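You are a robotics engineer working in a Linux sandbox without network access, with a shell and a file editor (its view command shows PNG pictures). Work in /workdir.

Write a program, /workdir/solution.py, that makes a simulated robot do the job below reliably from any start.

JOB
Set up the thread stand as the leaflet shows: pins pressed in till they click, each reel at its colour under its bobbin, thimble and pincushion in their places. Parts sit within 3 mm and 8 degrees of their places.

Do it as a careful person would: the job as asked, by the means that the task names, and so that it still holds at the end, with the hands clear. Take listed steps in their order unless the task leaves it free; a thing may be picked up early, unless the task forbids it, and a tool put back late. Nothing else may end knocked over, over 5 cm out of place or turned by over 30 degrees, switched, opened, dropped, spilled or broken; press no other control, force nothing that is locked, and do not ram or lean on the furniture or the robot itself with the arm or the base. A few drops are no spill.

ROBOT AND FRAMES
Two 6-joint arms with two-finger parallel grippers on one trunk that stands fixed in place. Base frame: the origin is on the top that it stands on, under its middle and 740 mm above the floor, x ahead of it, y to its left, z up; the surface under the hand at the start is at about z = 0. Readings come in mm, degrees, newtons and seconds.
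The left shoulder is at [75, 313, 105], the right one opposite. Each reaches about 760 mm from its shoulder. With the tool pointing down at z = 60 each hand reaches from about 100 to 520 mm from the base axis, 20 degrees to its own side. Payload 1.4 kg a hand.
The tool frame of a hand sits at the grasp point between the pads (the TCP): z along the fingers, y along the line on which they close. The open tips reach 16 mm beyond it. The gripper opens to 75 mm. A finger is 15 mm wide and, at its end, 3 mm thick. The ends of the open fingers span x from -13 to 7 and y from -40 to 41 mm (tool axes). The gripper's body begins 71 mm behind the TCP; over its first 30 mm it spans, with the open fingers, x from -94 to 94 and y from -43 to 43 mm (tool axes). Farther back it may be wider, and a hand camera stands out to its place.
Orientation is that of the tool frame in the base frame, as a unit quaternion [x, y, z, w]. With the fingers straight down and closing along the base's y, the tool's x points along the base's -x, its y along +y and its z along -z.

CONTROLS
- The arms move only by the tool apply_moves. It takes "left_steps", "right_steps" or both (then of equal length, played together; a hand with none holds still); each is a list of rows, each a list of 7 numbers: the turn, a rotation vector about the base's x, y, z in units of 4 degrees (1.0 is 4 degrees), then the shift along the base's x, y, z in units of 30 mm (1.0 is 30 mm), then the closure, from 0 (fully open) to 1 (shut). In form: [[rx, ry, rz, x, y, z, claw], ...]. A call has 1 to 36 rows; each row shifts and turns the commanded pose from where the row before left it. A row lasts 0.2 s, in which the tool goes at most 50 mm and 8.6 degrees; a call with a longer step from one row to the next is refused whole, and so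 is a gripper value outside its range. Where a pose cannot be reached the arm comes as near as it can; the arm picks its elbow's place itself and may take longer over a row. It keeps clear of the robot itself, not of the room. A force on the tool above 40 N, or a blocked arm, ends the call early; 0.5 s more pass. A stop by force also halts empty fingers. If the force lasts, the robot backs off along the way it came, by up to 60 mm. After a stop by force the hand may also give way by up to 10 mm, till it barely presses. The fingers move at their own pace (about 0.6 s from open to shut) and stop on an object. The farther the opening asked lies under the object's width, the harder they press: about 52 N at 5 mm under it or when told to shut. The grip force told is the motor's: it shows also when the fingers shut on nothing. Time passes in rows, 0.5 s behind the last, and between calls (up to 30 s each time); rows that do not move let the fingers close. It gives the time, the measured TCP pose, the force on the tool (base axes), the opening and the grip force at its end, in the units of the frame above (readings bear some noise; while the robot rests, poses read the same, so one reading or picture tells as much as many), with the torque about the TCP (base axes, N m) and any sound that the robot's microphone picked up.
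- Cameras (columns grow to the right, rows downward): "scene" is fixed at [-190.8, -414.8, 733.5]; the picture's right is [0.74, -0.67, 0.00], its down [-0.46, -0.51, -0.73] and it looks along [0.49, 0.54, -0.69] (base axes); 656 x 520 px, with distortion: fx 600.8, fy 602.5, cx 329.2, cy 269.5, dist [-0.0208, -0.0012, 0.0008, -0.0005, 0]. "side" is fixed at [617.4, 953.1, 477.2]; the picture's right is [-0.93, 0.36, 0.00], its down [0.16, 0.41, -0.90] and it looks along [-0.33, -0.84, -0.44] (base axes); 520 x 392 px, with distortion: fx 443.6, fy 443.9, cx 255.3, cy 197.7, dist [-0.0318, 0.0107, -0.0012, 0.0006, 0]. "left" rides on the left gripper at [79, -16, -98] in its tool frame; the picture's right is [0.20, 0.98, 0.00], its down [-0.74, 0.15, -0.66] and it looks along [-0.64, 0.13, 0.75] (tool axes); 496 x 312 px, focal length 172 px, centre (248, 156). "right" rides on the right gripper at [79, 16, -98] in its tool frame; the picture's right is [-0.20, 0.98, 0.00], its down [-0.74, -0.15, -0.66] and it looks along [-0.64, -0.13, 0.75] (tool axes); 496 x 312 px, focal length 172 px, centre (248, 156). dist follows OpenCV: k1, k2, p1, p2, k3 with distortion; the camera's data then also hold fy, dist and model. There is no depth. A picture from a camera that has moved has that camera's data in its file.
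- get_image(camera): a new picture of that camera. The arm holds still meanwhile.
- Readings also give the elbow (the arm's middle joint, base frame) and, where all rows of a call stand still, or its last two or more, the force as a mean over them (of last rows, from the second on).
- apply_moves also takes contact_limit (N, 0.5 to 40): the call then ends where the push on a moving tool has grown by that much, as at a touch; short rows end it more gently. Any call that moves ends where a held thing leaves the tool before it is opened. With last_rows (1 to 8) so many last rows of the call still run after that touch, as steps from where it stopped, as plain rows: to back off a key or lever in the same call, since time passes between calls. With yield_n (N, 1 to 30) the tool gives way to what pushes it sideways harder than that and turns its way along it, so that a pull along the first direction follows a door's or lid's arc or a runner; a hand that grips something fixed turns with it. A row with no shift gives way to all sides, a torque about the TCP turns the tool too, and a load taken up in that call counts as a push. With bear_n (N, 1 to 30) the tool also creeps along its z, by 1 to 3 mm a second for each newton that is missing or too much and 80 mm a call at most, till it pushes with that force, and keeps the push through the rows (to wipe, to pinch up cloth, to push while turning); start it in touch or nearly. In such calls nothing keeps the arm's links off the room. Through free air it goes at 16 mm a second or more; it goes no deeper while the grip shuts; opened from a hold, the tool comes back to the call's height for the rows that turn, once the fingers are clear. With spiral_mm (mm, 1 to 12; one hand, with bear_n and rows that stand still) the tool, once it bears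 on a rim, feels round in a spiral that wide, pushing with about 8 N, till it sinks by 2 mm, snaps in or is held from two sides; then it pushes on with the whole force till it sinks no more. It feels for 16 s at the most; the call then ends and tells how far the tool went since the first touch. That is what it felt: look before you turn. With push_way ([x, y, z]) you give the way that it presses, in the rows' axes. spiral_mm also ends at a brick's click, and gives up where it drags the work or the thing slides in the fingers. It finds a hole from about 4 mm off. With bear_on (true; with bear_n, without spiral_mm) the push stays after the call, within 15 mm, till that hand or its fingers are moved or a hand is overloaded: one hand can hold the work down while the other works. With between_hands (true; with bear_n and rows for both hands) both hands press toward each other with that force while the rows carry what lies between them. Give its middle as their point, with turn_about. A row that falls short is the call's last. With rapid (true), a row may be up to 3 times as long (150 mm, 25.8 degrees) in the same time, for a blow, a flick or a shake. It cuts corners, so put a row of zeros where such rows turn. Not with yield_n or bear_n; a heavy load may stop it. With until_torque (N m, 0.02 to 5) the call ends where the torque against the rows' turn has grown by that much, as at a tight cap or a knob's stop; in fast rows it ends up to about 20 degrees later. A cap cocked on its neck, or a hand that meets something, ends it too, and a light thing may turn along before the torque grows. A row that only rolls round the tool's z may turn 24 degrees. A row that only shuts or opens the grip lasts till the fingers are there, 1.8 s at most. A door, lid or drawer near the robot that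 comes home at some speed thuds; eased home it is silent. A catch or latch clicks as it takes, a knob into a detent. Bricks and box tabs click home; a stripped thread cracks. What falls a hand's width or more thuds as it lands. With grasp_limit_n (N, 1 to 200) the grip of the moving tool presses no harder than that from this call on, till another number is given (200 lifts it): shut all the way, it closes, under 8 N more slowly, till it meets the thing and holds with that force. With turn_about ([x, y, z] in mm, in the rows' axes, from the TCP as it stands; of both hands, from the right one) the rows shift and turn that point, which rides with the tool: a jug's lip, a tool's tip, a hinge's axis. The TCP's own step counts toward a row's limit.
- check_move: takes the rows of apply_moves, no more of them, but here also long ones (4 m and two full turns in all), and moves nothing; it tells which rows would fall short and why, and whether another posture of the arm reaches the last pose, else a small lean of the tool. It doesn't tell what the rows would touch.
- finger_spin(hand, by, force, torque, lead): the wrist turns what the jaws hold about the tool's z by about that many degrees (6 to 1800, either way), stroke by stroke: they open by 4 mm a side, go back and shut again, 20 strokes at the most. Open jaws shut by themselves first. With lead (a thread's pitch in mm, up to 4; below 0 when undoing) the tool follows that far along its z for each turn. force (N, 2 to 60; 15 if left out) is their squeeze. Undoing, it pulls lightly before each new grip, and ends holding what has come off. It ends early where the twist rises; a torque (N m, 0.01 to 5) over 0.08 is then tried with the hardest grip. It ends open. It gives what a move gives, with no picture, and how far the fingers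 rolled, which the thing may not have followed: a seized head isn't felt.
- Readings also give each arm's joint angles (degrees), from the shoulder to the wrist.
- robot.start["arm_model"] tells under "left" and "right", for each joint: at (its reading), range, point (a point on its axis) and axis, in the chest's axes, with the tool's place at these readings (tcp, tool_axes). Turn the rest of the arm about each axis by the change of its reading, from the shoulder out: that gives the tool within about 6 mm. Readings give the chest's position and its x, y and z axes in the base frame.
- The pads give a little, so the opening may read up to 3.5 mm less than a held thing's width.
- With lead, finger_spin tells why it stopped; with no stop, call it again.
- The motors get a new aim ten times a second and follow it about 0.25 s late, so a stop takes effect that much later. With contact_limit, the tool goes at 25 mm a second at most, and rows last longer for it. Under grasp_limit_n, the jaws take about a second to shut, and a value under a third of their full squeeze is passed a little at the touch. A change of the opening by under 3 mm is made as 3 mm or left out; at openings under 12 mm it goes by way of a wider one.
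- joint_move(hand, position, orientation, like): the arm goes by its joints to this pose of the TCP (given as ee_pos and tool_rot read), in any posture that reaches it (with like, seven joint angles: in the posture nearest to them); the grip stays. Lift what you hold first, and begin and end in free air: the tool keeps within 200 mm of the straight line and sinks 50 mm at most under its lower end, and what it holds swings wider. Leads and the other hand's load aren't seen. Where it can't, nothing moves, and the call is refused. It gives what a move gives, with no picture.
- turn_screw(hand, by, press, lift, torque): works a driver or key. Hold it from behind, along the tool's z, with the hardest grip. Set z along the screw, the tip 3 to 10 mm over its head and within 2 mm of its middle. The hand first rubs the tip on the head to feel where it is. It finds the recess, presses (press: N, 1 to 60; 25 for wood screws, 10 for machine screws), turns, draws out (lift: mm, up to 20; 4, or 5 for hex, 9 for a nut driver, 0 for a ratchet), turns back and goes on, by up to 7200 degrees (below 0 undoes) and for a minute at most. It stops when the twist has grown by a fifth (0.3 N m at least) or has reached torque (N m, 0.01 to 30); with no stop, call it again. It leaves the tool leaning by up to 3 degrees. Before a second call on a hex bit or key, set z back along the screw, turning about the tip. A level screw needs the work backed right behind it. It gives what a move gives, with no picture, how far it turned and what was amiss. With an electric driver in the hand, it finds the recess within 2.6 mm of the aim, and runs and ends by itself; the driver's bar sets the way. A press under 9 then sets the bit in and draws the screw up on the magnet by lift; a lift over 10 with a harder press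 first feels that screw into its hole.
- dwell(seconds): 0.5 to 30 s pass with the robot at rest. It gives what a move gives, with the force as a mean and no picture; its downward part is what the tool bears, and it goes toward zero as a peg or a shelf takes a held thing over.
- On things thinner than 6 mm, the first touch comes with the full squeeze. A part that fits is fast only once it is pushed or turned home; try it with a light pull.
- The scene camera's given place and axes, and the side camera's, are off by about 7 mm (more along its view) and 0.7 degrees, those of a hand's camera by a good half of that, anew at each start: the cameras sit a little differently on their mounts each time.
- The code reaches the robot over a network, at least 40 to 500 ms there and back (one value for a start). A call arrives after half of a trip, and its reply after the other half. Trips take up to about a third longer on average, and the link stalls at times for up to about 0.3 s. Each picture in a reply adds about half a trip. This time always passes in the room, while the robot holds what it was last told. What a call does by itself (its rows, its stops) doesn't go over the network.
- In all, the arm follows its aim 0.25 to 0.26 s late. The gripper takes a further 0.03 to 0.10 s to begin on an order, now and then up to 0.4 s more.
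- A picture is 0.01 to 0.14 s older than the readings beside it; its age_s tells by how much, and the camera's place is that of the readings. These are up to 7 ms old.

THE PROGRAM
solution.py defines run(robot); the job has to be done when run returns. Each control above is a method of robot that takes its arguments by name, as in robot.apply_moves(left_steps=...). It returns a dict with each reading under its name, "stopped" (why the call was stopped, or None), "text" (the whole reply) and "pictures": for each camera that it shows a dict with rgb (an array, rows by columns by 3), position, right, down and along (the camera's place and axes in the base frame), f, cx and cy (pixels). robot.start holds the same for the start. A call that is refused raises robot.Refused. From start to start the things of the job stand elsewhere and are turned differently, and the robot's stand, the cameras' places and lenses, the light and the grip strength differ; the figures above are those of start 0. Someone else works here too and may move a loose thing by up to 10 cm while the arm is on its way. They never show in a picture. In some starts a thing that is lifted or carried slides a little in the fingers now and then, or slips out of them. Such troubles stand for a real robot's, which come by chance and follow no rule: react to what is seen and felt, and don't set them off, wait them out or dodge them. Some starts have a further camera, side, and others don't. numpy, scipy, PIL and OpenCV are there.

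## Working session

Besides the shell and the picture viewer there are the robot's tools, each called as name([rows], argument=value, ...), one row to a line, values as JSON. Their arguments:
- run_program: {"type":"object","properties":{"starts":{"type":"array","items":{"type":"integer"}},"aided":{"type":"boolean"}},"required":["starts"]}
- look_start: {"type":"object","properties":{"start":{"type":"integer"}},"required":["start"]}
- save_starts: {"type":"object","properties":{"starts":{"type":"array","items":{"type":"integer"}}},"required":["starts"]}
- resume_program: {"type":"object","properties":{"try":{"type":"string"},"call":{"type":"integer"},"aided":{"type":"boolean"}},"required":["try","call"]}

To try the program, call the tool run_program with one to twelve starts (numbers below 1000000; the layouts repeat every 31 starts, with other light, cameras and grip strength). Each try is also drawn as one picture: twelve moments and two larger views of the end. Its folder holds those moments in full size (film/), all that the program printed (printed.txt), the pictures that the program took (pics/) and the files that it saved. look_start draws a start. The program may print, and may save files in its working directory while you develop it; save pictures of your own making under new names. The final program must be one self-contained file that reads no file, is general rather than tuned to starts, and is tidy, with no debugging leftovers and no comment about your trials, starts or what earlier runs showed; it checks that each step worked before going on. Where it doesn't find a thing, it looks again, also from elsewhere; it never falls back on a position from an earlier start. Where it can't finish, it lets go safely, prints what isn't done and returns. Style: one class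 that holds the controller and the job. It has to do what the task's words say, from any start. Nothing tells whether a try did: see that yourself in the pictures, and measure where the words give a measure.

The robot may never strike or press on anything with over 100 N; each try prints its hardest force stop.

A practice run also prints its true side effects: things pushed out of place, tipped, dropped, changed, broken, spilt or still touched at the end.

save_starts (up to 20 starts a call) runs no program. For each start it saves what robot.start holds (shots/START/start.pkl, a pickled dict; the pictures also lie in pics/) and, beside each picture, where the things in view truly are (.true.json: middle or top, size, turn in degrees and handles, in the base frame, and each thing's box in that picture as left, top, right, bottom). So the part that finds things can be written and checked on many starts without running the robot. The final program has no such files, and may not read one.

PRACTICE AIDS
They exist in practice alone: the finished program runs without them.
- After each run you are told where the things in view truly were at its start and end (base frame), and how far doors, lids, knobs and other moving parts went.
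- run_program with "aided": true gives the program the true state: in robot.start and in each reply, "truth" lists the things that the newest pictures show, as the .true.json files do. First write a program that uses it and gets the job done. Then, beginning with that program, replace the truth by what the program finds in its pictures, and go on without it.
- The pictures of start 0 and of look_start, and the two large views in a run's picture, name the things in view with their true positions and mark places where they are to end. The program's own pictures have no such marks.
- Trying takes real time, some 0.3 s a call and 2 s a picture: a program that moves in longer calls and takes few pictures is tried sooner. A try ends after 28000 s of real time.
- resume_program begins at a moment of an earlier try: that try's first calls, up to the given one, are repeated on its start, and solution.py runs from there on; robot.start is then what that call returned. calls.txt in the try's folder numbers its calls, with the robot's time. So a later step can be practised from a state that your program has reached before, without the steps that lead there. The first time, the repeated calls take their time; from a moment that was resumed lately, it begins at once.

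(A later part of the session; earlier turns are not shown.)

```bash
cd /workdir && cat src/2_room.py src/3_vision.py
```

```text
    # ---------------------------------------------------------------- the room

    def solids(self, leave_out=()):
        """What stands on the table, as prisms, with the frame or thing that each belongs to."""
        found = [(None, solid) for solid in body_solids(map(self.base, SIDES))]

        def block(frame, middle, top, half, **more):
            if frame.known:
                x, y, _ = self.in_frame(frame, np.array([*middle, 0]))
                found.append((frame, prism(x, y, top, half=half, yaw=self.state[frame.slot][2], **more)))

        block(self.stand, (0, 0), 24, (135, 73.5))
        block(self.stand, (0, 36.5), 48, (135, 37), bottom=24)
        block(self.stand, PEG[:2], 38, (0, 0), radius=5.5, bottom=24)
        block(self.holder, (0, 0), 20, (75, 45))
        block(self.leaflet, (72, 0), 139, (72, 213), slope=1 / np.tan(LEAFLET_LEAN))
        block(self.leaflet, (190, 0), 139, (46, 213), slope=-3.0)
        for thing in self.parts:
            if thing.frame.known and not thing.hand and thing not in leave_out:
                foot, axis = self.pose_of(thing)
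                x, y, z = foot + axis * thing.height / 2
                rise = abs(axis[2]) * thing.height / 2 + length(axis[:2]) * thing.radius
                half = length(axis[:2]) * thing.height / 2
                found.append((thing, prism(x, y, z + rise, thing.radius, (max(half - thing.radius / 2, 0), 0),
                                           np.arctan2(axis[1], axis[0]), z - rise)))
        return [owner for owner, _ in found], np.array([solid for _, solid in found])

    def widen(self, place, radius):
        """Takes it that no wall comes nearer to a place than a radius."""
        self.bounds = np.maximum(self.bounds, BEARINGS @ place + radius)

    def from_walls(self, balls):
        return (self.bounds - balls[..., :3] @ BEARINGS.T - balls[..., 3:]).min((-1, -2))

    def parking(self, hand, work=(0, 0)):
        """The folded posture that is swung as far to the arm's own side as the walls and a place of work allow."""
        postures = FOLDED + np.outer([75, 60, 45, 30, 15, 0], [SIDES[hand] * DEG, 0, 0, 0, 0, 0])
        balls = self.arm_balls(postures, shoulder(hand))[:, 2:]
        room = np.minimum((length(balls[..., :2] - work[:2]) - balls[..., 3]).min(1), 85)
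        return postures[np.argmax(np.where(np.r_[self.from_walls(balls[:-1]) > 10, True], room, -np.inf))]

    @staticmethod
    def arm_balls(joints, base):
        """Balls (x, y, z, radius) that cover an arm's links from the shoulder on; the last is for the hand."""
        places, _, tool = chain(joints, base)
        balls = [(places[..., 1, :] + (places[..., 2, :] - places[..., 1, :]) * s, r)
                 for s, r in zip(span(0, 1, 1 / 6), (49, 41, 33, 34, 36, 52, 68))]
        balls += [(places[..., 2, :] + (places[..., 3, :] - places[..., 2, :]) * s, 48) for s in span(0.2, 1, 0.2)]
        balls += [(places[..., 6, :] + tool @ [-44, 0, z], r) for z, r in ((-205, 44), (-166, 44), (-120, 34))]
        balls += [(places[..., 6, :] + tool @ [-20, 0, -55], 105)]
        return np.stack([np.concatenate([p, np.full(p.shape[:-1] + (1,), r)], -1) for p, r in balls], -2)

    @staticmethod
    def hand_parts(hand, gap):
        """Points on the two fingers, the gripper's body and its camera, in the tool frame."""
        body = np.r_[grid(span(-92, 2, 8), span(-48, 48, 8), [-62]), grid([-92, 2], span(-48, 48, 8), [-75, -88]),
                     grid(span(-92, 2, 8), [-48, 48], [-75, -88])]
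        eye, axes = camera_mount(hand)
        camera = np.r_[eye + grid(span(-12, 12, 6), span(-12, 12, 6), [-4, -26]) @ axes.T,
                       grid(span(0, 72, 8), [-10 * SIDES[hand]], [-112])]
        return [finger(gap, 1), finger(gap, -1), body, camera]

    @staticmethod
    def from_solids(points, balls, solids):
        """How far the points of a hand and the balls of its forearm, in several postures, are from solids."""
        links, tops = balls[:, 5:-1], solids[:, 7] + np.abs(solids[:, 8]) * solids[:, 3]
        tall = solids[tops > (links[..., 2] - links[..., 3]).min() - 40]
        least = (prism_distance(links[..., None, :3], tall) - links[..., 3:]).min((1, 2), initial=50)
        low, high = points.min(1) - 35, points.max(1) + 35
        for solid, top in zip(solids, tops):
            extent = np.hypot(solid[3], solid[4]) + solid[5]
            close = ((low[:, :2] < solid[:2] + extent) & (high[:, :2] > solid[:2] - extent)).all(1)
            close &= (low[:, 2] < top) & (high[:, 2] > solid[6])
            if close.any():
                least[close] = np.minimum(least[close], prism_distance(points[close], solid).min(1))
        return least

    @staticmethod
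    def from_arms(points, balls, far):
        """How far a hand is from its own upper arm, and hand and arm from the balls of the other arm."""
        least = (length(balls[:, 3:-1, None, :3] - far[:, :3]) - balls[:, 3:-1, None, 3] - far[:, 3]).min((1, 2))
        for ball in [*np.swapaxes(balls[:, :5], 0, 1), *np.broadcast_to(far[:, None], (len(far), len(balls), 4))]:
            close = length(ball[:, :3] - balls[:, -1, :3]) < 170 + ball[:, 3]
            apart = length(points[close, ::2] - ball[close, None, :3]).min(1) - ball[close, 3]
            least[close] = np.minimum(least[close], apart)
        return least

    def clearance(self, hand, joints, gap, work=None, load=None, leave_out=()):
        """How far an arm, in each of several postures, stays from the table, the things and the robot.

        At a place of work, the fingertips may come close to its floor and the other arm counts as parked. The robot
        guards itself by its motors' readings, so the postures that these tell have to be clear of it as well.
        """
        def placed(postures, base, parts, step):
            place, tool = forward(postures, base)
            points = place[:, None] + np.concatenate(parts)[::step] @ np.swapaxes(tool, 1, 2)
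            return points, self.arm_balls(postures, base)

        parts, other = self.hand_parts(hand, gap), other_than(hand)
        far, floor = (self.true_joints(other), 0) if work is None else (self.parking(other, work), work[2])
        if load:
            rings = grid(span(0, load.height, 6), np.arange(8) * np.pi / 4)
            parts.append(load.foot + rings[:, :1] * load.axis
                         + load.radius * np.c_[np.cos(rings[:, 1]), np.sin(rings[:, 1])] @ across(load.axis))
        points, balls = placed(self.motor_joints(hand, joints), shoulder(hand), parts[:4], 3)
        far_balls, bases = self.arm_balls(self.motor_joints(other, far), shoulder(other)), [*map(shoulder, SIDES)]
        guarded = np.minimum(self.from_solids(points, balls, np.r_[body_solids(bases), skirts(bases)]),
                             self.from_arms(points, balls, far_balls))
        points, balls = placed(joints, self.base(hand), parts, 2 if work is None else 1)
        if work is not None:
            tips = points[:, :2 * len(parts[0]), 2]
            tips[(tips > floor + 1) & (tips < floor + 10)] = floor + 10
        return np.min([0.45 * guarded + 4.5, points[..., 2].min(1) - min(floor, 0), self.from_walls(balls),
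                       self.from_solids(points, balls, self.solids(leave_out)[1]),
                       self.from_arms(points, balls, self.arm_balls(far, self.base(other)))], 0)

    def leeway(self, hand, joints):
        """How far postures are from the ends of the joints, a straight elbow and a wrist over the shoulder."""
        valid = np.isfinite(joints).all(-1)
        joints = np.nan_to_num(joints)
        motors = self.motor_joints(hand, joints) + self.arms[hand].bias
        margin = np.minimum(np.minimum(motors - LIMITS[0], LIMITS[1] - motors).min(-1), motors[..., 2] + 62 * DEG)
        wrist = chain(motors)[0][..., 4, :2]
        out = wrist[..., 0] * np.cos(motors[..., 0]) + wrist[..., 1] * np.sin(motors[..., 0])
        return np.where(valid & (out > 70), margin, -1.0)

    # ---------------------------------------------------------------- plans

    def route(self, hand, goal, margin=16):
        """The postures of a short way to a goal posture that keeps clear of everything, or None."""
        arm, start = self.arms[hand], self.true_joints(hand)
        gap = arm.gap if arm.load else max(arm.gap, arm.opening)
        ends = np.array([start, goal])
        (end_places, end_tools), tight = forward(ends), self.clearance(hand, ends, gap, load=arm.load)
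        bars = np.minimum(12 * DEG, 0.6 * length(self.motor_joints(hand, ends)[:, None] - arm.barred).min(0))

        def free(joints):
            away = length(forward(joints)[0][:, None] - end_places)
            needed = np.minimum(margin, (tight - 1.5 + 0.15 * away).min(1))
            barred = length(self.motor_joints(hand, joints)[:, None] - arm.barred) < bars
            return ((self.clearance(hand, joints, gap, load=arm.load) >= needed) & ~barred.any(1)
                    & (self.leeway(hand, joints) > min(DEG, self.leeway(hand, ends).min() - DEG)))

        def passable(first, last):
            line = np.linspace(first, last, int(np.abs(last - first).max() / (1.5 * DEG)) + 3)
            return free(line[1::5]).all() and free(line).all()

        if passable(start, goal):
            return ends
        lifts = np.zeros((11, 6))
        lifts[:, 1:4] = np.radians([[-6, 0, 0], [-12, 0, 0], [-20, 0, 0], [-30, 0, 0], [0, -10, 0], [0, -22, 0],
                                    [-14, 10, 0], [-28, 18, 0], [-42, 22, 0], [8, -20, 8], [0, -12, -14]])
        shares = self.random.uniform(-0.15, 1.15, (90, 6))
        spread = start + shares * (goal - start)
        spread[:, 0] += self.random.normal(0, 12 * DEG, 90)
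        spread[:, 1:4] = self.random.uniform(np.radians([-45, -35, -40]), np.radians([15, 25, -7]), (90, 3))
        asides = inverse(end_places + grid([-45, 0, 45], [-45, 0, 45], [25])[:, None], end_tools).reshape(-1, 6)
        nodes = np.r_[start + lifts, goal + lifts, asides[np.isfinite(asides).all(1)], spread, arm.trail]
        nodes = np.r_[ends, nodes[free(nodes)]]
        costs = length((nodes[:, None] - nodes) * [1, 1.2, 1.2, 0.7, 0.6, 0.4]) + 0.15
        costs[0, 1] = costs[1, 0] = 0
        checked = set()
        for _ in range(250):
            before = dijkstra(costs, indices=0, return_predecessors=True)[1]
            if before[1] < 0:
                break
            way = [1]
            while way[0]:
                way.insert(0, before[way[0]])
            for a, b in zip(way, way[1:]):
                if (a, b) not in checked:
                    if not passable(nodes[a], nodes[b]):
                        costs[a, b] = costs[b, a] = 0
                        break
                    checked.add((a, b))
            else:
                return nodes[way]
        return None

    @staticmethod
    def floor_under(thing, foot, axis):
        return foot[2] + min(axis[2] * thing.height, 0) - thing.radius * length(axis[:2])

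    def holds(self, thing, foot, axis, higher, aside):
        """The ways to take a thing: the tool's axes by hold and yaw, and its foot and axis in the tool frame."""
        if axis[2] > 0.7:
            tilts, height, below = TILTS, GRIPS[thing.kind][1] + higher, foot
            tools = attitude(YAWS, tilts[:, None])
        else:
            tilts, height = np.tile(TILTS, 2), max(thing.radius - 9, 1.6) + min(higher, thing.radius / 3)
            below = (foot + axis * GRIPS[thing.kind][2]) * [1, 1, 0] + self.floor_under(thing, foot, axis) * UP
            tools = attitude(np.arctan2(axis[1], axis[0]) + np.repeat([0, np.pi], len(TILTS)), tilts)[:, None]
        up = tools[:, 0, 2]
        pad = np.clip(-3 + 6 * np.clip(tilts / (40 * DEG), -1, 1) + aside, -10, 4)[:, None] * [1, 0, 0] + 11 * UP
        lowest = np.minimum(up @ [7, 0, 16], up @ [-13, 0, 16])
        feet = pad - up * (height + (pad * up).sum(1) - lowest)[:, None] + (foot - below) @ tools[:, 0]
        return tools, feet, axis @ tools[:, 0]

    @staticmethod
    def foot_first(thing, foot, axis):
        """Of a held thing whose ends are alike, counts the end that points out of the fingers as its foot."""
        flip = (axis[..., 2:] > 0) & (thing.kind in ALIKE)
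        return foot + flip * axis * thing.height, np.where(flip, -axis, axis)

    def stances(self, hand, thing, tools, feet, foot, floor, rise, gap):
        """The cost of each hold and yaw for having a thing's foot at a place, and for lifting it off."""
        places = foot - (tools @ feet[:, None, :, None])[..., 0]
        low, high = self.posture(hand, places, tools), self.posture(hand, places + rise, tools)
        leeway = np.minimum(self.leeway(hand, low), self.leeway(hand, high))
        good, cost = leeway > 2.5 * DEG, np.full(leeway.shape, np.inf)
        if good.any():
            beneath = [part for part in self.parts if part.done and length((self.pose_of(part)[0] - foot)[:2]) < 5]
            batches = np.array_split(np.r_[low[good], high[good]], good.sum() // 100 + 1)
            clear = np.concatenate([self.clearance(hand, joints, gap, np.r_[foot[:2], floor], None, [thing, *beneath])
                                    for joints in batches]).reshape(2, -1).min(0)
            cost[good] = (np.where(clear > 1.5, np.maximum(10 - clear, 0) ** 2 / 6, np.inf)
                          + np.maximum(7 - leeway[good] / DEG, 0) ** 2 / 12
                          + (low[good, 4] / (45 * DEG)) ** 2 + (low[good, 5] / (110 * DEG)) ** 2
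                          + (np.maximum(-low[good, 2] - 30 * DEG, 0) / (25 * DEG)) ** 2)
        for used, tool, place in thing.tried:
            if used == hand and length(place - foot) < 15:
                cost += 8 * np.exp(-((tools - tool) ** 2).sum((-1, -2)) / 0.3)
        return cost

    def seatings(self, hand, thing, feet, ups, seat):
        """The costs and tool axes, by hold and yaw, for seating a thing with a direction of the tool upward."""
        tools, foot = turn(2, YAWS) @ (uprighting(ups @ DOWN) @ DOWN)[:, None], self.in_frame(seat.frame, seat.point)
        return self.stances(hand, thing, tools, feet, foot, foot[2] if seat.entry else 0, seat.rise * UP,
                            GRIPS[thing.kind][0] + 12), tools

    def plans(self, thing, foot, axis, seat):
        """The ways of taking a thing to a seat, if need be by way of the table, the best first.

        Where room is short, the hand opens less, comes in along its fingers, and takes the thing higher up or
        with the edge of its pads.
        """
        options, (width, _, _, higher) = [], GRIPS[thing.kind]
        for extra, spare, *hold in ((0, 16, 0, 0), (1, 14, 0, 0), (3, 10, higher, 0), (6, 10, 0, 8), (6, 10, 0, -8)):
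            if any(option.cost < extra + 1 for option in options):
                break
            tools, feet, axes = self.holds(thing, foot, axis, *hold)
            held_feet, held_axes = self.foot_first(thing, feet, axes)
            awkward = np.minimum(((np.arctan2(-held_axes[:, 0], -held_axes[:, 2]) - 10 * DEG) / (25 * DEG)) ** 2, 20)
< truncated lines 244-514 >
...sighting(view, thing.frame, thing.foot + thing.axis * thing.height / 2,
                                 fit.foot + fit.axis * thing.height / 2, fit.scatter + np.eye(3) * play ** 2,
                                 0.45 if thing.own else 0.25)
        sighting.thing, sighting.axis = thing, fit.axis
        return sighting

    def reconcile(self, view, sightings, prior):
        """Corrects the filter from a prior. Where sightings disagree, the arm may be farther off than usual."""
        outcomes = []
        for unusual in (False, True)[:1 + (view.name in SIDES)]:
            self.state, self.spread = prior[0].copy(), prior[1].copy()
            if unusual:
                self.unsettle(view.name, 0.5, 4)
            outcomes.append((self.correct(view, sightings), self.state, self.spread))
            if len(outcomes[0][0]) == len(sightings):
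                break
        kept, self.state, self.spread = max(outcomes, key=lambda outcome: len(outcome[0]))
        self.aim(view)
        return kept

    def see(self, view, sought=None):
        """Corrects the filter by the known things in a picture and looks for those that are missing."""
        prior, sightings, tried, absent, kept = (self.state.copy(), self.spread.copy()), [], {}, {}, []
        self.aim(view)
        for _ in range(3):
            room, count = self.solids(), len(sightings)
            for k, thing in enumerate(self.things):
                if not thing.frame.known or thing.hand or any(s.thing is thing for s in sightings):
                    continue
                local, slope = self.predict(view, thing.frame, thing.foot + thing.axis * thing.height / 2)
                pixel = project(view, self.middle_of(thing))
                scale = view.focal[0] / max(local[2], 1)
                if not (np.abs(pixel - view.size / 2) < view.size / 2).all() or scale * thing.radius < 1.6:
                    continue
                lateral = np.c_[np.eye(2), -local[:2] / local[2]] @ slope
                doubt = 3 * np.sqrt(np.linalg.eigvalsh(lateral @ self.spread @ lateral.T)[-1]) + 2
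                limit = {"hole": 14, "pin": 22, "mast": 12 * (view.name in SIDES and local[2] < 400)}.get(thing.kind, 120)
                if doubt > min(limit, 0.6 * tried.get(k, np.inf)):
                    continue
                tried[k] = doubt
                match, fit = self.measure(view, thing, *self.pose_of(thing), min(doubt * scale + 1, 70), room)
                absent[k] = match.visible > 0 and match.expected > 0.7 and match.quality < 0.3
                if fit:
                    sightings.append(self.sighting_of(view, thing, fit))
            if len(sightings) == count:
                break
            kept = self.reconcile(view, sightings, prior)
            if 0 < sum(s.frame is self.stand for s in kept) < 3 and self.spread_of(self.stand, prior[1]) > 12:
                kept = self.reconcile(view, [s for s in kept if s.frame is not self.stand], prior)
        view.seen = [sighting.thing for sighting in kept]
        for sighting, thing in zip(kept, view.seen):
            if thing.axis[2] < 0.7 and view.name in SIDES:
                thing.axis = unit(sighting.axis * [1, 1, 0]) @ self.frame_pose(thing.frame)[1]
                thing.foot = sighting.point - thing.axis * thing.height / 2
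        for k in tried:
            thing = self.things[k]
            if thing in view.seen:
                thing.sightings, thing.misses = thing.sightings + (view.name in SIDES), 0
                if thing.sightings and not thing.fallen:
                    self.widen(self.middle_of(thing), 200)
            elif absent[k] or thing is sought or any(s.thing is thing for s in sightings):
                thing.misses += 1
        self.discover(view)
        view.maps.clear()

    def discover(self, view):
        """Looks all over a picture for loose things whose place is unknown or in doubt."""
        wanted = [t for t in self.parts if t.frame is t.own and not t.hand and t not in view.seen
                  and (t.misses or not t.frame.known or view.name in SIDES and t.sightings < 2)]
        if not wanted or not self.leaflet.known:
            return
        owners, solids = room = self.solids(wanted)
        taken, furniture = view.arms.copy(), np.zeros_like(view.arms)
        for owner, solid in zip(owners, solids):
            paint(furniture if owner is self.stand or owner is self.holder else taken,
                  project(view, prism_corners(solid)), margin=2)
        for dot in self.dots:
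            paint(taken, self.outline(view, dot, *self.pose_of(dot))[0][2], margin=1)
        for mask in view.fingers.values():
            taken |= mask
        for thing in wanted:
            label = thing.colour or {"pincushion": "red", "thimble": "steel"}.get(thing.kind, "brass")
            _, _, stats, centres = cv2.connectedComponentsWithStats((self.class_map(view, label) > 0).astype(np.uint8))
            covered = taken if thing.fallen else taken | furniture
            fits = [self.identify(view, thing, centre, stat[4], room) for stat, centre in zip(stats[1:], centres[1:])
                    if stat[4] > 5 and not covered[int(centre[1]), int(centre[0])]]
            best = max(filter(None, fits), key=lambda fit: fit.score, default=None)
            if best:
                self.leave_loose(thing, best.rest, best.axis, 40)
                self.correct(view, [self.sighting_of(view, thing, best)])
                thing.sightings = int(view.name in SIDES)
                view.seen.append(thing)
                for _, _, pixels in self.outline(view, thing, *self.pose_of(thing)):
                    paint(taken, pixels, margin=2)

    def resting(self, view, thing, pixel, axis):
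        """The foot of a thing that rests on the table or the furniture with its middle at a pixel."""
        owners, solids = self.solids(self.parts)
        tops = solids[[owner is self.stand or owner is self.holder for owner in owners]]
        half = axis * thing.height / 2
        for floor in [*np.sort(tops[:, 7])[::-1] * thing.fallen, 0]:
            middle = at_height(view, pixel, floor - self.floor_under(thing, -half, axis))
            if (prism_distance(middle, tops, flat=True)[tops[:, 7] == floor] < 0).any():
                break
        return middle - half

    def identify(self, view, thing, pixel, area, room):
        """The best fit of a thing to a patch of its colour, or None. One that has fallen may lie any way."""
        foot = self.resting(view, thing, pixel, UP)
        scale = view.focal[0] / max((foot - view.place) @ view.axes[:, 2], 1)
        size = scale ** 2 * thing.radius * np.hypot(2 * thing.height, np.pi * thing.radius)
        around = project(view, foot + unit(grid([-1, 0, 1], [-1, 0, 1], [0])) * (thing.radius + 22))[None]
        if not (foot[0] > -130 and min(length(foot - shoulder(hand)) for hand in SIDES) < 700
                and scale * thing.radius > 2 and 0.08 < area / size < 1.8
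                and (foot[2] > 1 or sample(np.maximum(self.class_map(view, "table"), 0), around).mean() > 0.3)):
            return None
        headings = np.arange(0, 180 if thing.kind in ALIKE else 360, 10 if thing.kind == "pin" else 20) * DEG
        best, reach = None, scale * max(thing.radius, thing.height / 3) + 2
        for axis in [UP, *turn(2, headings)[:, :, 0]][:None if thing.fallen else 1]:
            match, fit = self.measure(view, thing, self.resting(view, thing, pixel, axis), axis, reach, room)
            if fit and match.quality > 0.6 and match.visible > 0.7 and fit.support > 0.5 and abs(fit.amounts[2]) < 2.5:
                fit.score, fit.axis = match.quality + fit.support, UP if axis[2] else unit(fit.axis * [1, 1, 0])
                fit.rest = self.resting(view, thing, project(view, fit.foot + fit.axis * thing.height / 2), fit.axis)
                best = fit if not best or fit.score > best.score else best
        rivals = [t for t in self.parts if best and t is not thing and t.kind not in ("pin", "thimble")
                  and (t.colour or "red") == (thing.colour or thing.kind == "pincushion" and "red")]
        for rival in rivals:
            other = self.locate(view, rival, self.resting(view, rival, pixel, UP), UP, scale * rival.height / 2,
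                                1 - view.arms.astype(np.float32))
            if other.quality > best.score - best.support:
                return None
        return best

    def search(self, views, pattern, low, high, yaws):
        """The pose (x, y, yaw) at which a pattern of (class, weight, points) matches the views best."""
        cell, origin = 3.0, np.array(low) - 330.0
        xs, ys = (np.arange(a, b + 350, 5 * cell) + 2 * cell for a, b in zip(origin, high))
        shape = 5 * len(xs), 5 * len(ys)
        layers = [(np.zeros(shape, np.float32), np.array(points, float)[:, :2]) for _, _, points in pattern]
        for view in views:
            for (layer, _), (label, weight, points) in zip(layers, pattern):
                votes = self.class_map(view, label) * view.clear
                if label not in ("wood", "dark", "table"):
                    votes = cv2.dilate(np.maximum(votes, 0), np.ones((3, 3)))
                pixels = project(view, grid(xs, ys, [points[0][2]])).reshape(len(xs), len(ys), 2)
                layer += sample(votes, cv2.resize(pixels.astype(np.float32), shape[::-1])) * weight / len(points)
            view.maps.clear()

        def scores(places, yaw, blurred):
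            total = 0
            for layer, (_, points) in zip(blurred, layers):
                index = np.round((places[:, None] + points @ turn(2, yaw)[:2, :2].T - origin) / cell).astype(int)
                total = total + layer[index[..., 0], index[..., 1]].sum(1)
            return total

        def best_of(places, angles, blurred):
            table = np.array([scores(places, yaw, blurred) for yaw in angles])
            return sorted(((row.max(), *places[row.argmax()], yaw) for row, yaw in zip(table, angles)), reverse=True)

        rough = best_of(grid(span(low[0], high[0], 12), span(low[1], high[1], 12)), yaws,
                        [cv2.blur(layer, (5, 5)) for layer, _ in layers])
        sharp = [cv2.blur(layer, (2, 2)) for layer, _ in layers]
        _, *pose = max(best_of(grid(x + span(-12, 12, 2), y + span(-12, 12, 2)), yaw + span(-4, 4, 1) * DEG,
                                   sharp)[0] for _, x, y, yaw in rough[:10])
        return np.array(pose)

    def find_furniture(self, views, frames):
        """Finds the leaflet, the stand or the pins' holder by their colours and shapes."""
        def patch(label, weight, aside, heights):
            return [(label, weight / len(heights),
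                     grid([b * np.sin(LEAFLET_LEAN)], -span(*aside, 25), [round(b * np.cos(LEAFLET_LEAN))]))
                    for b in heights]

        def border(half_x, half_y, z):
            return np.r_[grid(span(-half_x, half_x, 25), [-half_y, half_y], [z]),
                         grid([-half_x, half_x], span(-half_y, half_y, 25), [z])]

        for frame in frames:
            owners, solids = self.solids()
            for view in views:
                self.aim(view)
                hidden = view.arms.copy()
                for mask in view.fingers.values():
                    hidden |= mask
                for owner, solid in zip(owners, solids):
                    if owner is None or owner is self.stand and frame is not owner:
                        paint(hidden, project(view, prism_corners(solid)), margin=3)
                view.clear = 1 - hidden
            if frame is self.stand:
                pattern = [("wood", 1, border(129, 67, 4)), ("wood", 1, border(129, 67, 24)),
                           ("wood", 1, border(129, 30, 48) + [0, 37, 0]), ("wood", -0.7, border(165, 105, 24))]
                pattern += [(c, 0.25, [dot // 1]) for c, dot in zip(COLOURS, DOTS)]
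                pose = self.search(views, pattern, (100, -420), (560, 420), np.arange(0, 360, 5) * DEG)
                self.set_frame(frame, pose, [20, 20, 4 * DEG])
            elif frame is self.holder:
                pins = [pin.foot for pin in self.pins if pin.frame is frame and not pin.hand]
                pattern = [("dark", 1, border(70, 40, 20)), ("dark", 1, border(70, 40, 4)),
                           ("dark", -1, border(100, 70, 20))]
                pattern += [("brass", len(pins) / 9, np.array(pins) * [1, 1, 0] + UP * z) for z in (24, 48, 72) if pins]
                pose = self.search(views, pattern, (60, -650), (680, 450), np.arange(0, 360, 5) * DEG)
                spread = 4 if any(view.name in SIDES for view in views) else 20
                self.set_frame(frame, pose, [spread, spread, 2.5 * DEG])
            else:
                pattern = (patch("wood", 2, (62, 188), (34, 64, 95)) + patch("wood", 1, (-65, 15), (34, 64))
                           + patch("wood", 0.4, (-175, -135), (190,)) + patch("wood", -1, (-90, 200), (10, 125))
                           + patch("table", -1, (-195, 195), (10, 125, 285)))
                pose = self.search(views, pattern, (280, -480), (780, 480), np.arange(-80, 81, 4) * DEG)
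                self.set_frame(frame, pose, [10, 10, 3 * DEG])
            self.widen(self.frame_pose(frame)[0], 200)

    def calibrate_camera(self, view):
        """Finds where a hand's camera sits on its mount from the tips of the open fingers."""
        arm, grey = self.arms[view.name], view.image.mean(-1)
        place, tool = view.tool
        sightings = []
        for side in (-1, 1):
            nominal = tip = np.array([7, side * (arm.gap / 2 + 1.45), 16.0])
            for half in (16, 7, 7):
                z, y = np.mgrid[half:-half - 0.01:-0.25, -half:half + 0.01:0.25]
                patch = sample(grey, project(view, place + (tip + np.stack([0 * y, y, z], -1)) @ tool.T))
                ground, black = np.percentile(patch, [70, 2])
                cover = np.clip((ground - patch) / max(ground - black, 1), 0, 1)
                _, blobs = cv2.connectedComponents((cover > 0.5).astype(np.uint8))
                own = blobs == 1 + np.argmax(np.bincount(blobs[-1], minlength=2)[1:])
                own = cv2.dilate(own.astype(np.uint8), np.ones((9, 9), np.uint8))
                width = np.clip((cover - 0.15) / 0.7, 0, 1) * own
                row = np.argmax(width.sum(1) > 4.8)
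                if row == 0 or ground < 100:
                    return
                end = np.interp(4.8, width.sum(1)[row - 1:row + 1], z[row - 1:row + 1, 0])
                tip = tip + [0, np.average(y, weights=width * (z > end - 3)), end]
            if np.std(patch[own == 0]) > 14:
                return
            seen = place + tool @ tip
            sightings.append(self.sighting(view, None, nominal, seen, np.outer(*[seen - view.place] * 2), 0.4))
        arm.tips_seen += len(self.correct(view, sightings)) == 2
```

```bash
cd /workdir && sed -n 232,294p src/2_room.py && sed -n 1,225p src/3_vision.py
```

```text
        """The ways of taking a thing to a seat, if need be by way of the table, the best first.

        Where room is short, the hand opens less, comes in along its fingers, and takes the thing higher up or
        with the edge of its pads.
        """
        options, (width, _, _, higher) = [], GRIPS[thing.kind]
        for extra, spare, *hold in ((0, 16, 0, 0), (1, 14, 0, 0), (3, 10, higher, 0), (6, 10, 0, 8), (6, 10, 0, -8)):
            if any(option.cost < extra + 1 for option in options):
                break
            tools, feet, axes = self.holds(thing, foot, axis, *hold)
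            held_feet, held_axes = self.foot_first(thing, feet, axes)
            awkward = np.minimum(((np.arctan2(-held_axes[:, 0], -held_axes[:, 2]) - 10 * DEG) / (25 * DEG)) ** 2, 20)
            for hand in SIDES:
                found = self.reaches(hand, thing, foot, axis, tools, feet, width + spare, extra > 0)
                rows, onward = sorted({option.row for option in found}), np.zeros(len(feet))
                if rows:
                    onward[rows] = self.seatings(hand, thing, held_feet[rows], held_axes[rows], seat)[0].min(1)
                onward = np.minimum(onward, np.inf if thing.kind == "pin" and axis[2] > 0.7 else DETOUR) + awkward
                for option in found:
                    option.cost += extra + onward[option.row]
                options += [option for option in found if np.isfinite(option.cost)]
        return sorted(options, key=lambda option: option.cost)

    def reaches(self, hand, thing, foot, axis, tools, feet, gap, slant):
        """Those of some holds that a hand can get to, straight down or on a slant."""
        ways = backing(tools) if slant and thing.frame is thing.own else np.broadcast_to(UP, tools.shape[:-1])
        cost = self.stances(hand, thing, tools, feet, foot, self.floor_under(thing, foot, axis),
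                            self.lift(thing, axis) * ways, gap)
        return [Record(cost=cost[i, j], thing=thing, hand=hand, row=i, tool=tools[i, j], hold=feet[i], way=ways[i, j],
                       gap=gap) for i, j in np.argwhere(np.isfinite(cost))]

    def touches(self, thing):
        """The ways of setting a corner of the shut fingers on the middle of a standing thing's top."""
        foot = self.pose_of(thing)[0]
        tools, feet, _ = self.holds(thing, foot, UP, thing.height - GRIPS[thing.kind][1], np.where(TILTS > 0, 8, -8))
        return [option for hand in SIDES for option in self.reaches(hand, thing, foot, UP, tools, feet, 0, True)]

    @staticmethod
    def varied(options, count):
        """The best of some options one after the other, each unlike those before it."""
        costs, tools = np.array([option.cost for option in options]), np.array([option.tool for option in options])
        for _ in range(min(count, len(options))):
            best = costs.argmin()
            yield options[best]
            same = [option.hand == options[best].hand and option.thing is options[best].thing for option in options]
            costs += 5 * np.exp(-((tools - tools[best]) ** 2).sum((1, 2)) / 0.1) * same
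            costs[best] = np.inf

    @staticmethod
    def lift(thing, axis):
        """How far over its grip the hand stays while it travels."""
        return max(thing.height + 12, 52) - GRIPS[thing.kind][1] if axis[2] > 0.7 else 45

    def free_spots(self, hand, goal):
        """Clear places on the table in easy reach of a hand, well apart, those near a goal first."""
        spots, chosen = grid(span(130, 430, 25), span(-420, 420, 25), [0]), []
        room = prism_distance(spots[:, None], self.solids()[1], flat=True).min(1)
        room = np.minimum(room, (self.bounds - spots @ BEARINGS.T).min(1) - 100)
        cost = (length(spots - goal) + 2 * np.abs(length(spots - shoulder(hand)) - 300) - 4 * np.minimum(room, 90))
        for spot in spots[room > 40][np.argsort(cost[room > 40])]:
            if len(chosen) < 10 and all(length(spot - other) > 70 for other in chosen):
                chosen.append(spot)
        return chosen
    # ---------------------------------------------------------------- pictures

    def view_of(self, name, picture):
        """A picture with its camera's data, white-balanced on the table."""
        view = Record(name=name, focal=np.array([picture["f"], picture.get("fy", picture["f"])]),
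                      centre=np.array([picture["cx"], picture["cy"]]) - 0.5,
                      lens=np.array(picture.get("dist", np.zeros(5))), maps={},
                      told=(picture["position"], np.stack([picture[k] for k in ("right", "down", "along")], 1)),
                      joints=self.arms[name].joints if name in SIDES else None)
        self.aim(view)
        image = picture["rgb"].astype(np.float32)
        tables = self.gains.setdefault(name, [])
        if len(tables) < 7:
            colours = sample(image, project(view, grid(span(40, 460, 12), span(-600, 600, 12), [0]))[None])[0]
            colours = colours[(colours.max(1) > 90) & (colours.min(1) > 0.6 * colours.max(1))]
            tables.append(np.median(colours, 0) if len(colours) > 30 else TABLE_COLOUR)
        view.image = image * (TABLE_COLOUR / np.median(tables, 0)).astype(np.float32)
        view.size = np.array(image.shape[1::-1])
        self.mask_arms(view)
        return view

    def mask_arms(self, view):
        """Marks the pixels that the arms cover. The camera's own fingers are kept apart."""
        view.arms, view.fingers = np.zeros(view.image.shape[:2], np.uint8), {}
        corners = unit(grid([-1, 0, 1], [-1, 0, 1], [-1, 0, 1]))
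        for hand, arm in self.arms.items():
            place, tool = self.tool_pose(hand)
            parts = [project(view, place + part[::3] @ tool.T) for part in self.hand_parts(hand, arm.gap)]
            balls = self.arm_balls(self.true_joints(hand), self.base(hand))[:-1]
            if hand == view.name:
                for side in (1, -1):
                    edge = project(view, place + finger(arm.gap, side) @ tool.T)
                    view.fingers[side] = paint(np.zeros_like(view.arms), edge, margin=1)
                parts, balls = parts[2:3], balls[:5]
            for pixels in parts:
                paint(view.arms, pixels, margin=0 if hand == view.name else 5)
            for ball in balls:
                paint(view.arms, project(view, ball[:3] + corners * ball[3]), margin=3)

    def class_map(self, view, label):
        """One where a pixel belongs to a colour class, minus one elsewhere."""
        if not view.maps:
            view.maps["hsv"] = cv2.split(cv2.cvtColor(view.image / 255, cv2.COLOR_RGB2HSV))
        if label not in view.maps:
            hue, saturation, value = view.maps["hsv"]
            blueness = (view.image[..., 2] - view.image[..., 0]) / (255 * value + 5)
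            if label in HUES:
                low, high, least = HUES[label]
                inside = ((hue - low) % 360 < high - low) & (saturation > least) & (value > 0.12)
            elif label in ("white", "steel"):
                inside = (blueness > -0.105) & (saturation < 0.3) & (value > (0.5 if label == "white" else 0.2))
            elif label == "table":
                inside = (blueness < -0.09) & (saturation < 0.36) & (value > 0.3)
            elif label in ("dull", "odd"):
                inside = (np.maximum(self.class_map(view, "table"), self.class_map(view, "wood")) > 0) ^ (label == "odd")
            elif label == "dark":
                inside = (value < 0.42) & (blueness > -0.3)
            else:
                inside = value < 0.68 * cv2.blur(value, (15, 15))
            view.maps[label] = np.where(inside, 1, -1).astype(np.float32)
        return view.maps[label]

    def clear_of(self, view, thing, foot, axis, owners, solids):
        """One where nothing is expected between the camera and a thing, zero elsewhere."""
        hidden, middle = view.arms.copy(), foot + axis * thing.height / 2
        if view.fingers:
            place, tool = view.tool
            gap, local, eye = self.arms[view.name].gap, (middle - place) @ tool, (view.place - place) @ tool
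            for side, mask in view.fingers.items():
                if max(side * local[1], side * eye[1]) > gap / 2 - 1:
                    hidden |= mask
            load = self.arms[view.name].load
            if load and load is not thing:
                for _, _, pixels in self.outline(view, load, *self.pose_of(load)):
                    paint(hidden, pixels, margin=3)
        steps = span(0.02, 1.4, 0.02)
        line = view.place + steps[:, None] * (middle - view.place)
        apart = prism_distance(line[:, None], solids, flat=True)
        near = prism_distance(line[:, None], solids).min(0) < thing.height / 2 + thing.radius + 12
        inside = apart[np.searchsorted(steps, 0.995)] < 0
        ahead = (steps[apart.argmin(0)] < 0.99) & (solids[:, 7] > min(foot[2], middle[2]) + 2)
        for k in np.flatnonzero(near & np.where(inside, solids[:, 6] > middle[2], ahead)):
            if owners[k] is not thing:
                paint(hidden, project(view, prism_corners(solids[k])), margin=1)
        return (1 - hidden).astype(np.float32)

    @staticmethod
    def outline(view, thing, foot, axis):
        """A thing's parts from the farthest to the nearest: class, points on its rings, their pixels."""
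        angles = np.arange(32) * np.pi / 16
        circle = 1.003 * np.c_[np.cos(angles), np.sin(angles)] @ across(axis)
        parts = []
        for label, rings in BARE.get(thing.kind, []) * bool(axis[2] < 0.7 or thing.kind == "pin" and thing.hand) \
                + SHAPES[thing.kind]:
            points = np.concatenate([foot + axis * z + circle * radius for radius, z in rings])
            parts.append((thing.colour if label == "own" else label, points, project(view, points)))
        return parts[::1 if axis @ (view.place - foot) > thing.height / 2 else -1]

    def locate(self, view, thing, foot, axis, reach, clear):
        """Slides a thing's colour template over the picture, by up to reach pixels."""
        parts = self.outline(view, thing, foot, axis)
        pixels = np.concatenate([p for _, _, p in parts])
        if not np.isfinite(pixels).all() or np.ptp(pixels, axis=0).max() > 250:
            return Record(foot=foot, quality=0.0, visible=0.0)
        corner = np.floor(pixels.min(0)) - 4
        size = (np.ceil(pixels.max(0)) + 5 - corner).astype(int)
        canvas = np.zeros(size[::-1] * 3, np.uint8)
        for k, (_, _, outline) in enumerate(parts):
            paint(canvas, (outline - corner) * 3 + 1, k + 1)
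        body = (canvas > 0).astype(np.uint8)
        ring = cv2.dilate(body, np.ones((21, 21), np.uint8)) - cv2.dilate(body, np.ones((7, 7), np.uint8))
        labels = list(dict.fromkeys(label for label, _, _ in parts if label))
        regions = [(label, 0.7 / len(labels), np.isin(canvas, [k + 1 for k, p in enumerate(parts) if p[0] == label]))
                   for label in labels] + [({"pincushion": "red", "thimble": "odd"}.get(thing.kind, labels[0]), -0.3, ring)]
        reach = int(np.ceil(reach))
        shift = np.c_[np.eye(2), reach - corner]

        def crop(image):
            return cv2.warpAffine(image, shift, tuple(map(int, size + 2 * reach)), flags=cv2.INTER_NEAREST)

        glare = thing.kind == "bobbin" and not (thing.done or thing.hand) and axis @ unit(view.place - foot) > 0.95
        clear, score, visible = crop(clear), 0, 0
        for label, weight, region in regions:
            template = cv2.resize(region.astype(np.float32), tuple(map(int, size)), interpolation=cv2.INTER_AREA)
            template /= max(template.sum(), 1e-3)
            votes = np.maximum(*(crop(self.class_map(view, name)) for name in (label, "white" if glare else label)))
            score = score + weight * cv2.matchTemplate(votes * clear, template, cv2.TM_CCORR)
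            visible = visible + abs(weight) * cv2.matchTemplate(clear, template, cv2.TM_CCORR)
        offsets = grid(*[np.arange(-reach, reach + 1)] * 2)[:, ::-1]
        quality = ((score + 0.03) / (visible + 0.06)).ravel()
        best = np.argmax((1.2 * score / (visible + 0.2)).ravel() - 0.05 * (length(offsets) / reach) ** 2)
        middle = foot + axis * thing.height / 2
        depth = (middle - view.place) @ view.axes[:, 2]
        moved = view.place + ray(view, project(view, middle) + offsets[best]) * depth - middle
        return Record(foot=foot + moved, quality=quality[best], visible=min(visible.ravel()[best], 1.0),
                      expected=visible[reach, reach])

    def contour(self, view, thing, foot, axis, clear):
        """Points on a thing's visible edges, with the edges' normals in the picture."""
        points, normals, covers = [], [], []
        for _, rings, pixels in self.outline(view, thing, foot, axis)[::-1]:
            if not np.isfinite(pixels).all():
                continue
            hull = cv2.convexHull(pixels.astype(np.float32), returnPoints=False)[:, 0]
            loop = np.r_[hull, hull[0]]
            sides = np.diff(pixels[loop], axis=0)
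            arc = np.r_[0, np.cumsum(length(sides))]
            at = np.linspace(0, arc[-1], int(np.clip(arc[-1] / 2.5, 12, 48)), endpoint=False)
            side = np.clip(np.searchsorted(arc, at, "right") - 1, 0, len(sides) - 1)
            share = (at - arc[side]) / np.maximum(length(sides[side]), 1e-6)
            edge = rings[loop[side]] + share[:, None] * (rings[loop[side + 1]] - rings[loop[side]])
            outward, where = unit(sides[:, ::-1] * [1, -1]), project(view, edge)
            keep = np.ones(len(at), bool)
            for normal, level in covers:
                keep &= (where @ normal.T - level).max(1) > 1.0
            probes = where[:, None] + outward[side][:, None] * np.array([-1.0, 0, 1.5])[:, None]
            keep &= sample(clear, probes).min(1) > 0.5
            points.append(edge[keep])
            normals.append(outward[side][keep])
            covers.append((outward, (outward * pixels[hull]).sum(1)))
        return (np.concatenate(points), np.concatenate(normals)) if points else (np.zeros((0, 3)), np.zeros((0, 2)))

    @staticmethod
    def trace(view, pixels, normals, reach):
        """The strongest change of colour near each pixel, along its normal: its offset and its strength."""
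        steps = np.arange(-reach - 1, reach + 1.01, 0.5)
        profile = sample(view.image, pixels[:, None] + normals[:, None] * steps[:, None])
        change = length(profile[:, 2:] - profile[:, :-2])
        peaks = (change[:, 1:-1] >= change[:, :-2]) & (change[:, 1:-1] >= change[:, 2:])
        best = np.argmax(peaks * np.sqrt(change[:, 1:-1]) * np.exp(-0.5 * (steps[2:-2] / reach) ** 2), 1)
        rows = np.arange(len(pixels))
        before, peak, after = (change[rows, best + k] for k in range(3))
        offset = steps[2 + best] + np.clip(0.25 * (after - before) / np.maximum(2 * peak - before - after, 1e-3),
                                           -0.25, 0.25)
        return offset, np.clip((peak - 4) / 14, 0, 1) * peaks[rows, best]

    def fit(self, view, thing, foot, axis, clear, slack, pivot):
        """Fits a thing's edges. Each row of slack is a likely shift and turn about the pivot."""
        def posed(amounts):
            twist = amounts @ slack
            return pivot + twist[:3] + spin(twist[3:]) @ (foot - pivot), spin(twist[3:]) @ axis

        amounts = np.zeros(len(slack))
        for reach in (2.5, 1.5, 1.5):
            points, normals = self.contour(view, thing, *posed(amounts), clear)
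            if len(points) < 7:
                return None
            pixels = project(view, points)
            offset, strength = self.trace(view, pixels, normals, reach)
            nudged = points + 0.01 * (slack[:, None, :3] + np.cross(slack[:, None, 3:], points - pivot))
            slope = ((project(view, nudged) - pixels) * normals).sum(-1).T / 0.01
            step, noise = np.zeros(len(slack)), 0.3 * np.sqrt(max(len(points) / 14, 1))
            for width in (reach, 0.8, 0.5, 0.5):
                weight = strength / (1 + ((offset - slope @ step) / width) ** 2) / noise ** 2
                scatter = np.linalg.inv(slope.T * weight @ slope + np.eye(len(slack)))
                step = scatter @ (slope.T * weight @ offset - amounts)
            amounts = amounts + step
        foot, axis = posed(amounts)
        lever = slack[:, :3] + np.cross(slack[:, 3:], foot + axis * thing.height / 2 - pivot)
        return Record(foot=foot, axis=axis, scatter=lever.T @ scatter @ lever, amounts=amounts,
                      support=np.mean(strength * (np.abs(offset - slope @ step) < 0.7)))

    def measure(self, view, thing, foot, axis, reach, room):
        """Looks for a thing near an expected pose; gives how well it matched and the fit, if any."""
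        clear = self.clear_of(view, thing, foot, axis, *room)
        match = self.locate(view, thing, foot, axis, reach, clear)
        if match.visible < 0.36 or match.quality < 0.45:
            return match, None
        middle = match.foot + axis * thing.height / 2
        sight = middle - view.place
        slack = np.zeros((5, 6))
        slack[:2, :3], slack[2, :3] = across(unit(sight)) * length(sight) * 4 / view.focal[0], 0.06 * sight
        slack[3:, 3:] = across(axis) * DEG if axis[2] > 0.7 else [8 * DEG * UP, DEG * np.cross(axis, UP)]
        fit = self.fit(view, thing, match.foot, axis, clear, slack, middle)
        sound = fit and fit.support > (0.8 if thing.kind == "mast" else 0.35) and abs(fit.amounts[2]) < 4
        return match, fit if sound else None

    def sighting_of(self, view, thing, fit):
        play = 2.5 if thing.done and thing.kind != "pin" else 1.5 * (thing.kind == "mast")
        sighting = self.sighting(view, thing.frame, thing.foot + thing.axis * thing.height / 2,
                                 fit.foot + fit.axis * thing.height / 2, fit.scatter + np.eye(3) * play ** 2,
                                 0.45 if thing.own else 0.25)
        sighting.thing, sighting.axis = thing, fit.axis
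        return sighting
```

```bash
cd /workdir && cat src/4_motion.py src/dev.py
```

```text
    # ---------------------------------------------------------------- moves

    def commands_for(self, hand, path, push):
        """The motors' commands that lead through true postures, allowing for the joints' errors, droop and play.

        A push (N) for each posture leads the motors on so far that the tool presses straight down with it.
        """
        arm, path = self.arms[hand], np.asarray(path)
        places, axes, _ = chain(path)
        levers = np.cross(axes, places[:, 6:] - places[:, :6])[..., 2] / 1000
        motors = self.motor_joints(hand, path) - np.reshape(push, (-1, 1)) * levers / STIFFNESS
        commands, reached, way = [arm.command], arm.joints.copy(), np.zeros(6)
        for target in motors:
            moving = np.abs(target - reached) > 0.07 * DEG
            way, reached = np.where(moving, np.sign(target - reached), way), np.where(moving, target, reached)
            lead = np.where(moving, PLAY * way, np.clip(commands[-1] - target - arm.bias, -PLAY, PLAY))
            commands.append(np.clip(target + arm.bias + lead, LIMITS[0] + 0.5 * DEG, LIMITS[1] - 0.5 * DEG))
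        turns, shifts = steps_between(commands)
        counts = np.maximum(length(turns) / (7.5 * DEG), length(shifts) / 44).astype(int) + 2
        return np.concatenate([np.linspace(a, b, n)[1:] for a, b, n in zip(commands, commands[1:], counts)]), way

    def rows_for(self, hand, commands):
        arm = self.arms[hand]
        turns, shifts = steps_between([arm.command, *commands])
        return np.c_[turns / (4 * DEG), shifts / 30, np.full(len(shifts), 1 - arm.opening / FULL_GAP)].tolist()

    def drive(self, hand, path, touching=False, push=0.0):
        """Leads an arm through true postures, one a row."""
        arm = self.arms[hand]
        commands, way = self.commands_for(hand, path, push)
        for batch in np.split(commands, range(36, len(commands), 36)):
            self.take_readings(self.robot.apply_moves(**{f"{hand}_steps": self.rows_for(hand, batch)}))
            row = self.barred_row(hand, batch, self.reply["text"])
            if self.reply["stopped"]:
                arm.command, arm.in_step = arm.joints, False
            else:
                arm.command = batch[-1] if row is None else self.reached([arm.command, *batch][row:row + 2])
                arm.in_step &= row is None
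            require(row is None, f"the {hand} arm fell short")
            require(not self.reply["stopped"] or np.any(push), f"the {hand} arm was stopped")
            require(not arm.load or self.has(hand, arm.load), "it left the fingers")
        if not touching:
            arm.bias = arm.bias + 0.5 * np.abs(way) * np.clip(arm.command - arm.joints - PLAY * way - arm.bias,
                                                              -1.5 * DEG, 1.5 * DEG)

    def barred_row(self, hand, commands, answer):
        """The row that the robot does not let an arm reach, if any. Its posture is avoided for a while."""
        found = re.search(r"(?:fall short|as the arm can): rows? (\d+)", answer)
        if not found:
            return None
        row = min(int(found[1]), len(commands)) - 1
        self.arms[hand].barred = np.r_[self.arms[hand].barred[-30:], [commands[row]]]
        return row

    def reached(self, ends):
        """The command at which the last call's row between two commands has fallen short."""
        found = re.search(r"short by ([\d.]+) mm", self.reply["text"])
        left = float(found[1]) / max(length(steps_between(ends)[1][0]), 1) if found else 1
        return ends[1] + min(left, 1) * (ends[0] - ends[1])

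    def has(self, hand, thing):
        return self.arms[hand].gap > 0.4 * GRIPS[thing.kind][0]

    def get_in_step(self, hand):
        """Tells the arm where it is as an absolute pose, if it is let, so that its commanded pose is known again."""
        arm = self.arms[hand]
        if not arm.in_step:
            command = np.clip(arm.joints + arm.bias, LIMITS[0] + DEG, LIMITS[1] - DEG)
            place, tool = forward(command, shoulder(hand))
            with contextlib.suppress(self.robot.Refused):
                self.take_readings(self.robot.joint_move(hand=hand, position=place.tolist(),
                                                         orientation=Rotation.from_matrix(tool).as_quat().tolist()))
                arm.command, arm.in_step = command, True

    def path_to(self, hand, goal, beyond=()):
        """A clear path to a posture, or None. The robot has to allow it, and also some postures beyond it."""
        arm, margins = self.arms[hand], [16, 9, 4]
        self.get_in_step(hand)
        for _ in range(6 * np.isfinite([goal, *beyond]).all()):
            way, path = self.route(hand, goal, margins[0]), []
            if way is None:
                del margins[0]
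                if not margins:
                    break
                continue
            for a, b in zip(way, way[1:]):
                places = forward(np.linspace(a, b, 9))[0]
                count = max(length(np.diff(places, axis=0)).sum() / 26, np.abs(b - a).sum() / (5 * DEG))
                shares = np.linspace(0, 1, int(count) + 5)[1:]
                path += list(a + (shares - 0.45 * np.sin(2 * np.pi * shares) / (2 * np.pi))[:, None] * (b - a))
            commands = self.commands_for(hand, [*path, *beyond], 0)[0]
            last = len(commands) - len(beyond)
            commands = np.r_[commands[:last][::-(last // (36 - len(beyond)) + 1)][::-1], commands[last:]]
            answer = self.robot.check_move(**{f"{hand}_steps": self.rows_for(hand, commands)})["text"]
            row = self.barred_row(hand, commands, answer)
            if row is None:
                arm.trail = np.r_[arm.trail[-24:], way[:-1]]
                return path
            self.note("barred", hand, row, len(commands), answer[answer.find("(row"):][:80])
            if row >= len(commands) - 2 - len(beyond):
                break
        return None

    def travel(self, hand, goal):
        """Takes an arm through free air to a posture."""
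        path = self.path_to(hand, goal)
        require(path, f"the {hand} arm finds no clear way")
        self.drive(hand, path)

    def glide(self, hand, place, tool, pace=5.0, touching=False):
        """Moves the TCP along a straight line, by pace a row."""
        start, axes = self.tool_pose(hand)
        twist = spin_of(tool @ axes.T)
        shares = np.linspace(0, 1, int(max(length(place - start) / pace, length(twist) / (2 * DEG))) + 2)[1:, None]
        path = self.posture(hand, start + shares * (place - start), spin(shares * twist) @ axes)
        require(np.isfinite(path).all(), "it is out of reach")
        self.drive(hand, path, touching)

    def trim(self, hand, point, place, tool, tolerance):
        """Brings a point of the tool to where a pose would put it, by moving as few joints as will do."""
        goal = place + tool @ point
        for attempt in range(7):
            joints = self.true_joints(hand)
            places, axes, now = chain(joints, self.base(hand))
            here = places[6] + now @ point
            weights = np.array([1, 1, 0.5, 25, 25, 6])
            miss = np.r_[goal - here, spin_of(tool @ now.T)] * weights
            if length(miss) < tolerance or attempt == 6 or miss[2] < 0 and self.reply[f"{hand}_ft_force"][2] > 3.5:
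                break
            slope = np.r_[np.cross(axes, here - places[:6]).T, axes.T] * weights[:, None]
            options = []
            for used in itertools.product((0, 1), repeat=6):
                step = np.linalg.lstsq(np.r_[slope * used, 8 * np.eye(6)], np.r_[miss, np.zeros(6)], rcond=None)[0]
                step[np.abs(step) < 0.08 * DEG] = 0
                jerk = ((slope * JERK * (step != 0)) ** 2).sum()
                options.append((length(miss - slope @ step) ** 2 + 0.5 * jerk, step))
            step = min(options, key=lambda option: option[0])[1]
            if not step.any():
                break
            self.drive(hand, [joints + step] * 2)

    def set_gap(self, hand, gap):
        arm = self.arms[hand]
        arm.opening = float(np.clip(gap, 0, FULL_GAP))
        rows = [[0] * 6 + [1 - arm.opening / FULL_GAP]] * 3
        self.take_readings(self.robot.apply_moves(**{f"{hand}_steps": rows}))

    def look(self, name, sought=None):
        """Takes a picture and learns from it."""
        view = self.view_of(name, self.robot.get_image(camera=name)["pictures"][name])
        arm = self.arms.get(name)
        if arm and arm.tips_seen < 3 and arm.gap > 60 and not arm.load:
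            self.calibrate_camera(view)
            self.mask_arms(view)
        if arm and arm.load:
            self.see_load(view, arm.load)
        self.see(view, sought)
        return view



import pickle, time, traceback, os
np.set_printoptions(precision=2, suppress=True, linewidth=200)
class Spy:
    def __init__(s, robot): s.r, s.n, s.start, s.Refused, s.truth, s.log = robot, 0, robot.start, robot.Refused, None, []
    def __getattr__(s, name):
        def call(**k):
            s.n += 1
            t = time.time(); r = getattr(s.r, name)(**k); r['real'] = time.time() - t
            if name == 'get_image' and r.get('truth'): s.truth = r['truth']
            s.log.append((s.n, name, k, {a: b for a, b in r.items() if a != 'pictures'}))
            return r
        return call
class Dev(ThreadStandJob):
    def __init__(s, robot):
        s.out = open('notes.txt', 'w'); s.snaps = open('snaps.pkl', 'wb'); s.t0 = time.time()
        super().__init__(Spy(robot))
    def note(s, *w):
        f = lambda a: '%.2f' % a if isinstance(a, float) else '(' + ' '.join(map(f, a)) + ')' if isinstance(a, tuple) else str(a)
        print('#%d' % s.robot.n, *map(f, w), file=s.out, flush=True)
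    def dump(s): return {k: v for k, v in s.__dict__.items() if k not in ('robot', 'out', 'snaps', 'reply')}
    def view_of(s, name, picture):
        pickle.dump((s.robot.n, name, {k: v for k, v in picture.items() if k != 'rgb'}, s.dump(), s.robot.truth), s.snaps)
        return super().view_of(name, picture)
    def restore(s, path, call):
        with open(path, 'rb') as f:
            while True:
                n, _, _, d, _ = pickle.load(f)
                if n == call: break
        s.__dict__.update(d); s.robot.n = n; s.t0 = time.time()
    def go(s):
        try: s.main()
        except Exception: print(traceback.format_exc()[-900:])
        s.note('real', time.time() - s.t0, 'cpu', time.process_time(), 'MB', __import__('resource').getrusage(0).ru_maxrss // 1000)
        pickle.dump((s.robot.log, s.dump()), open('log.pkl', 'wb')); s.snaps.close()
    def main(s): s.work()
def run(robot): Dev(robot).go()
```

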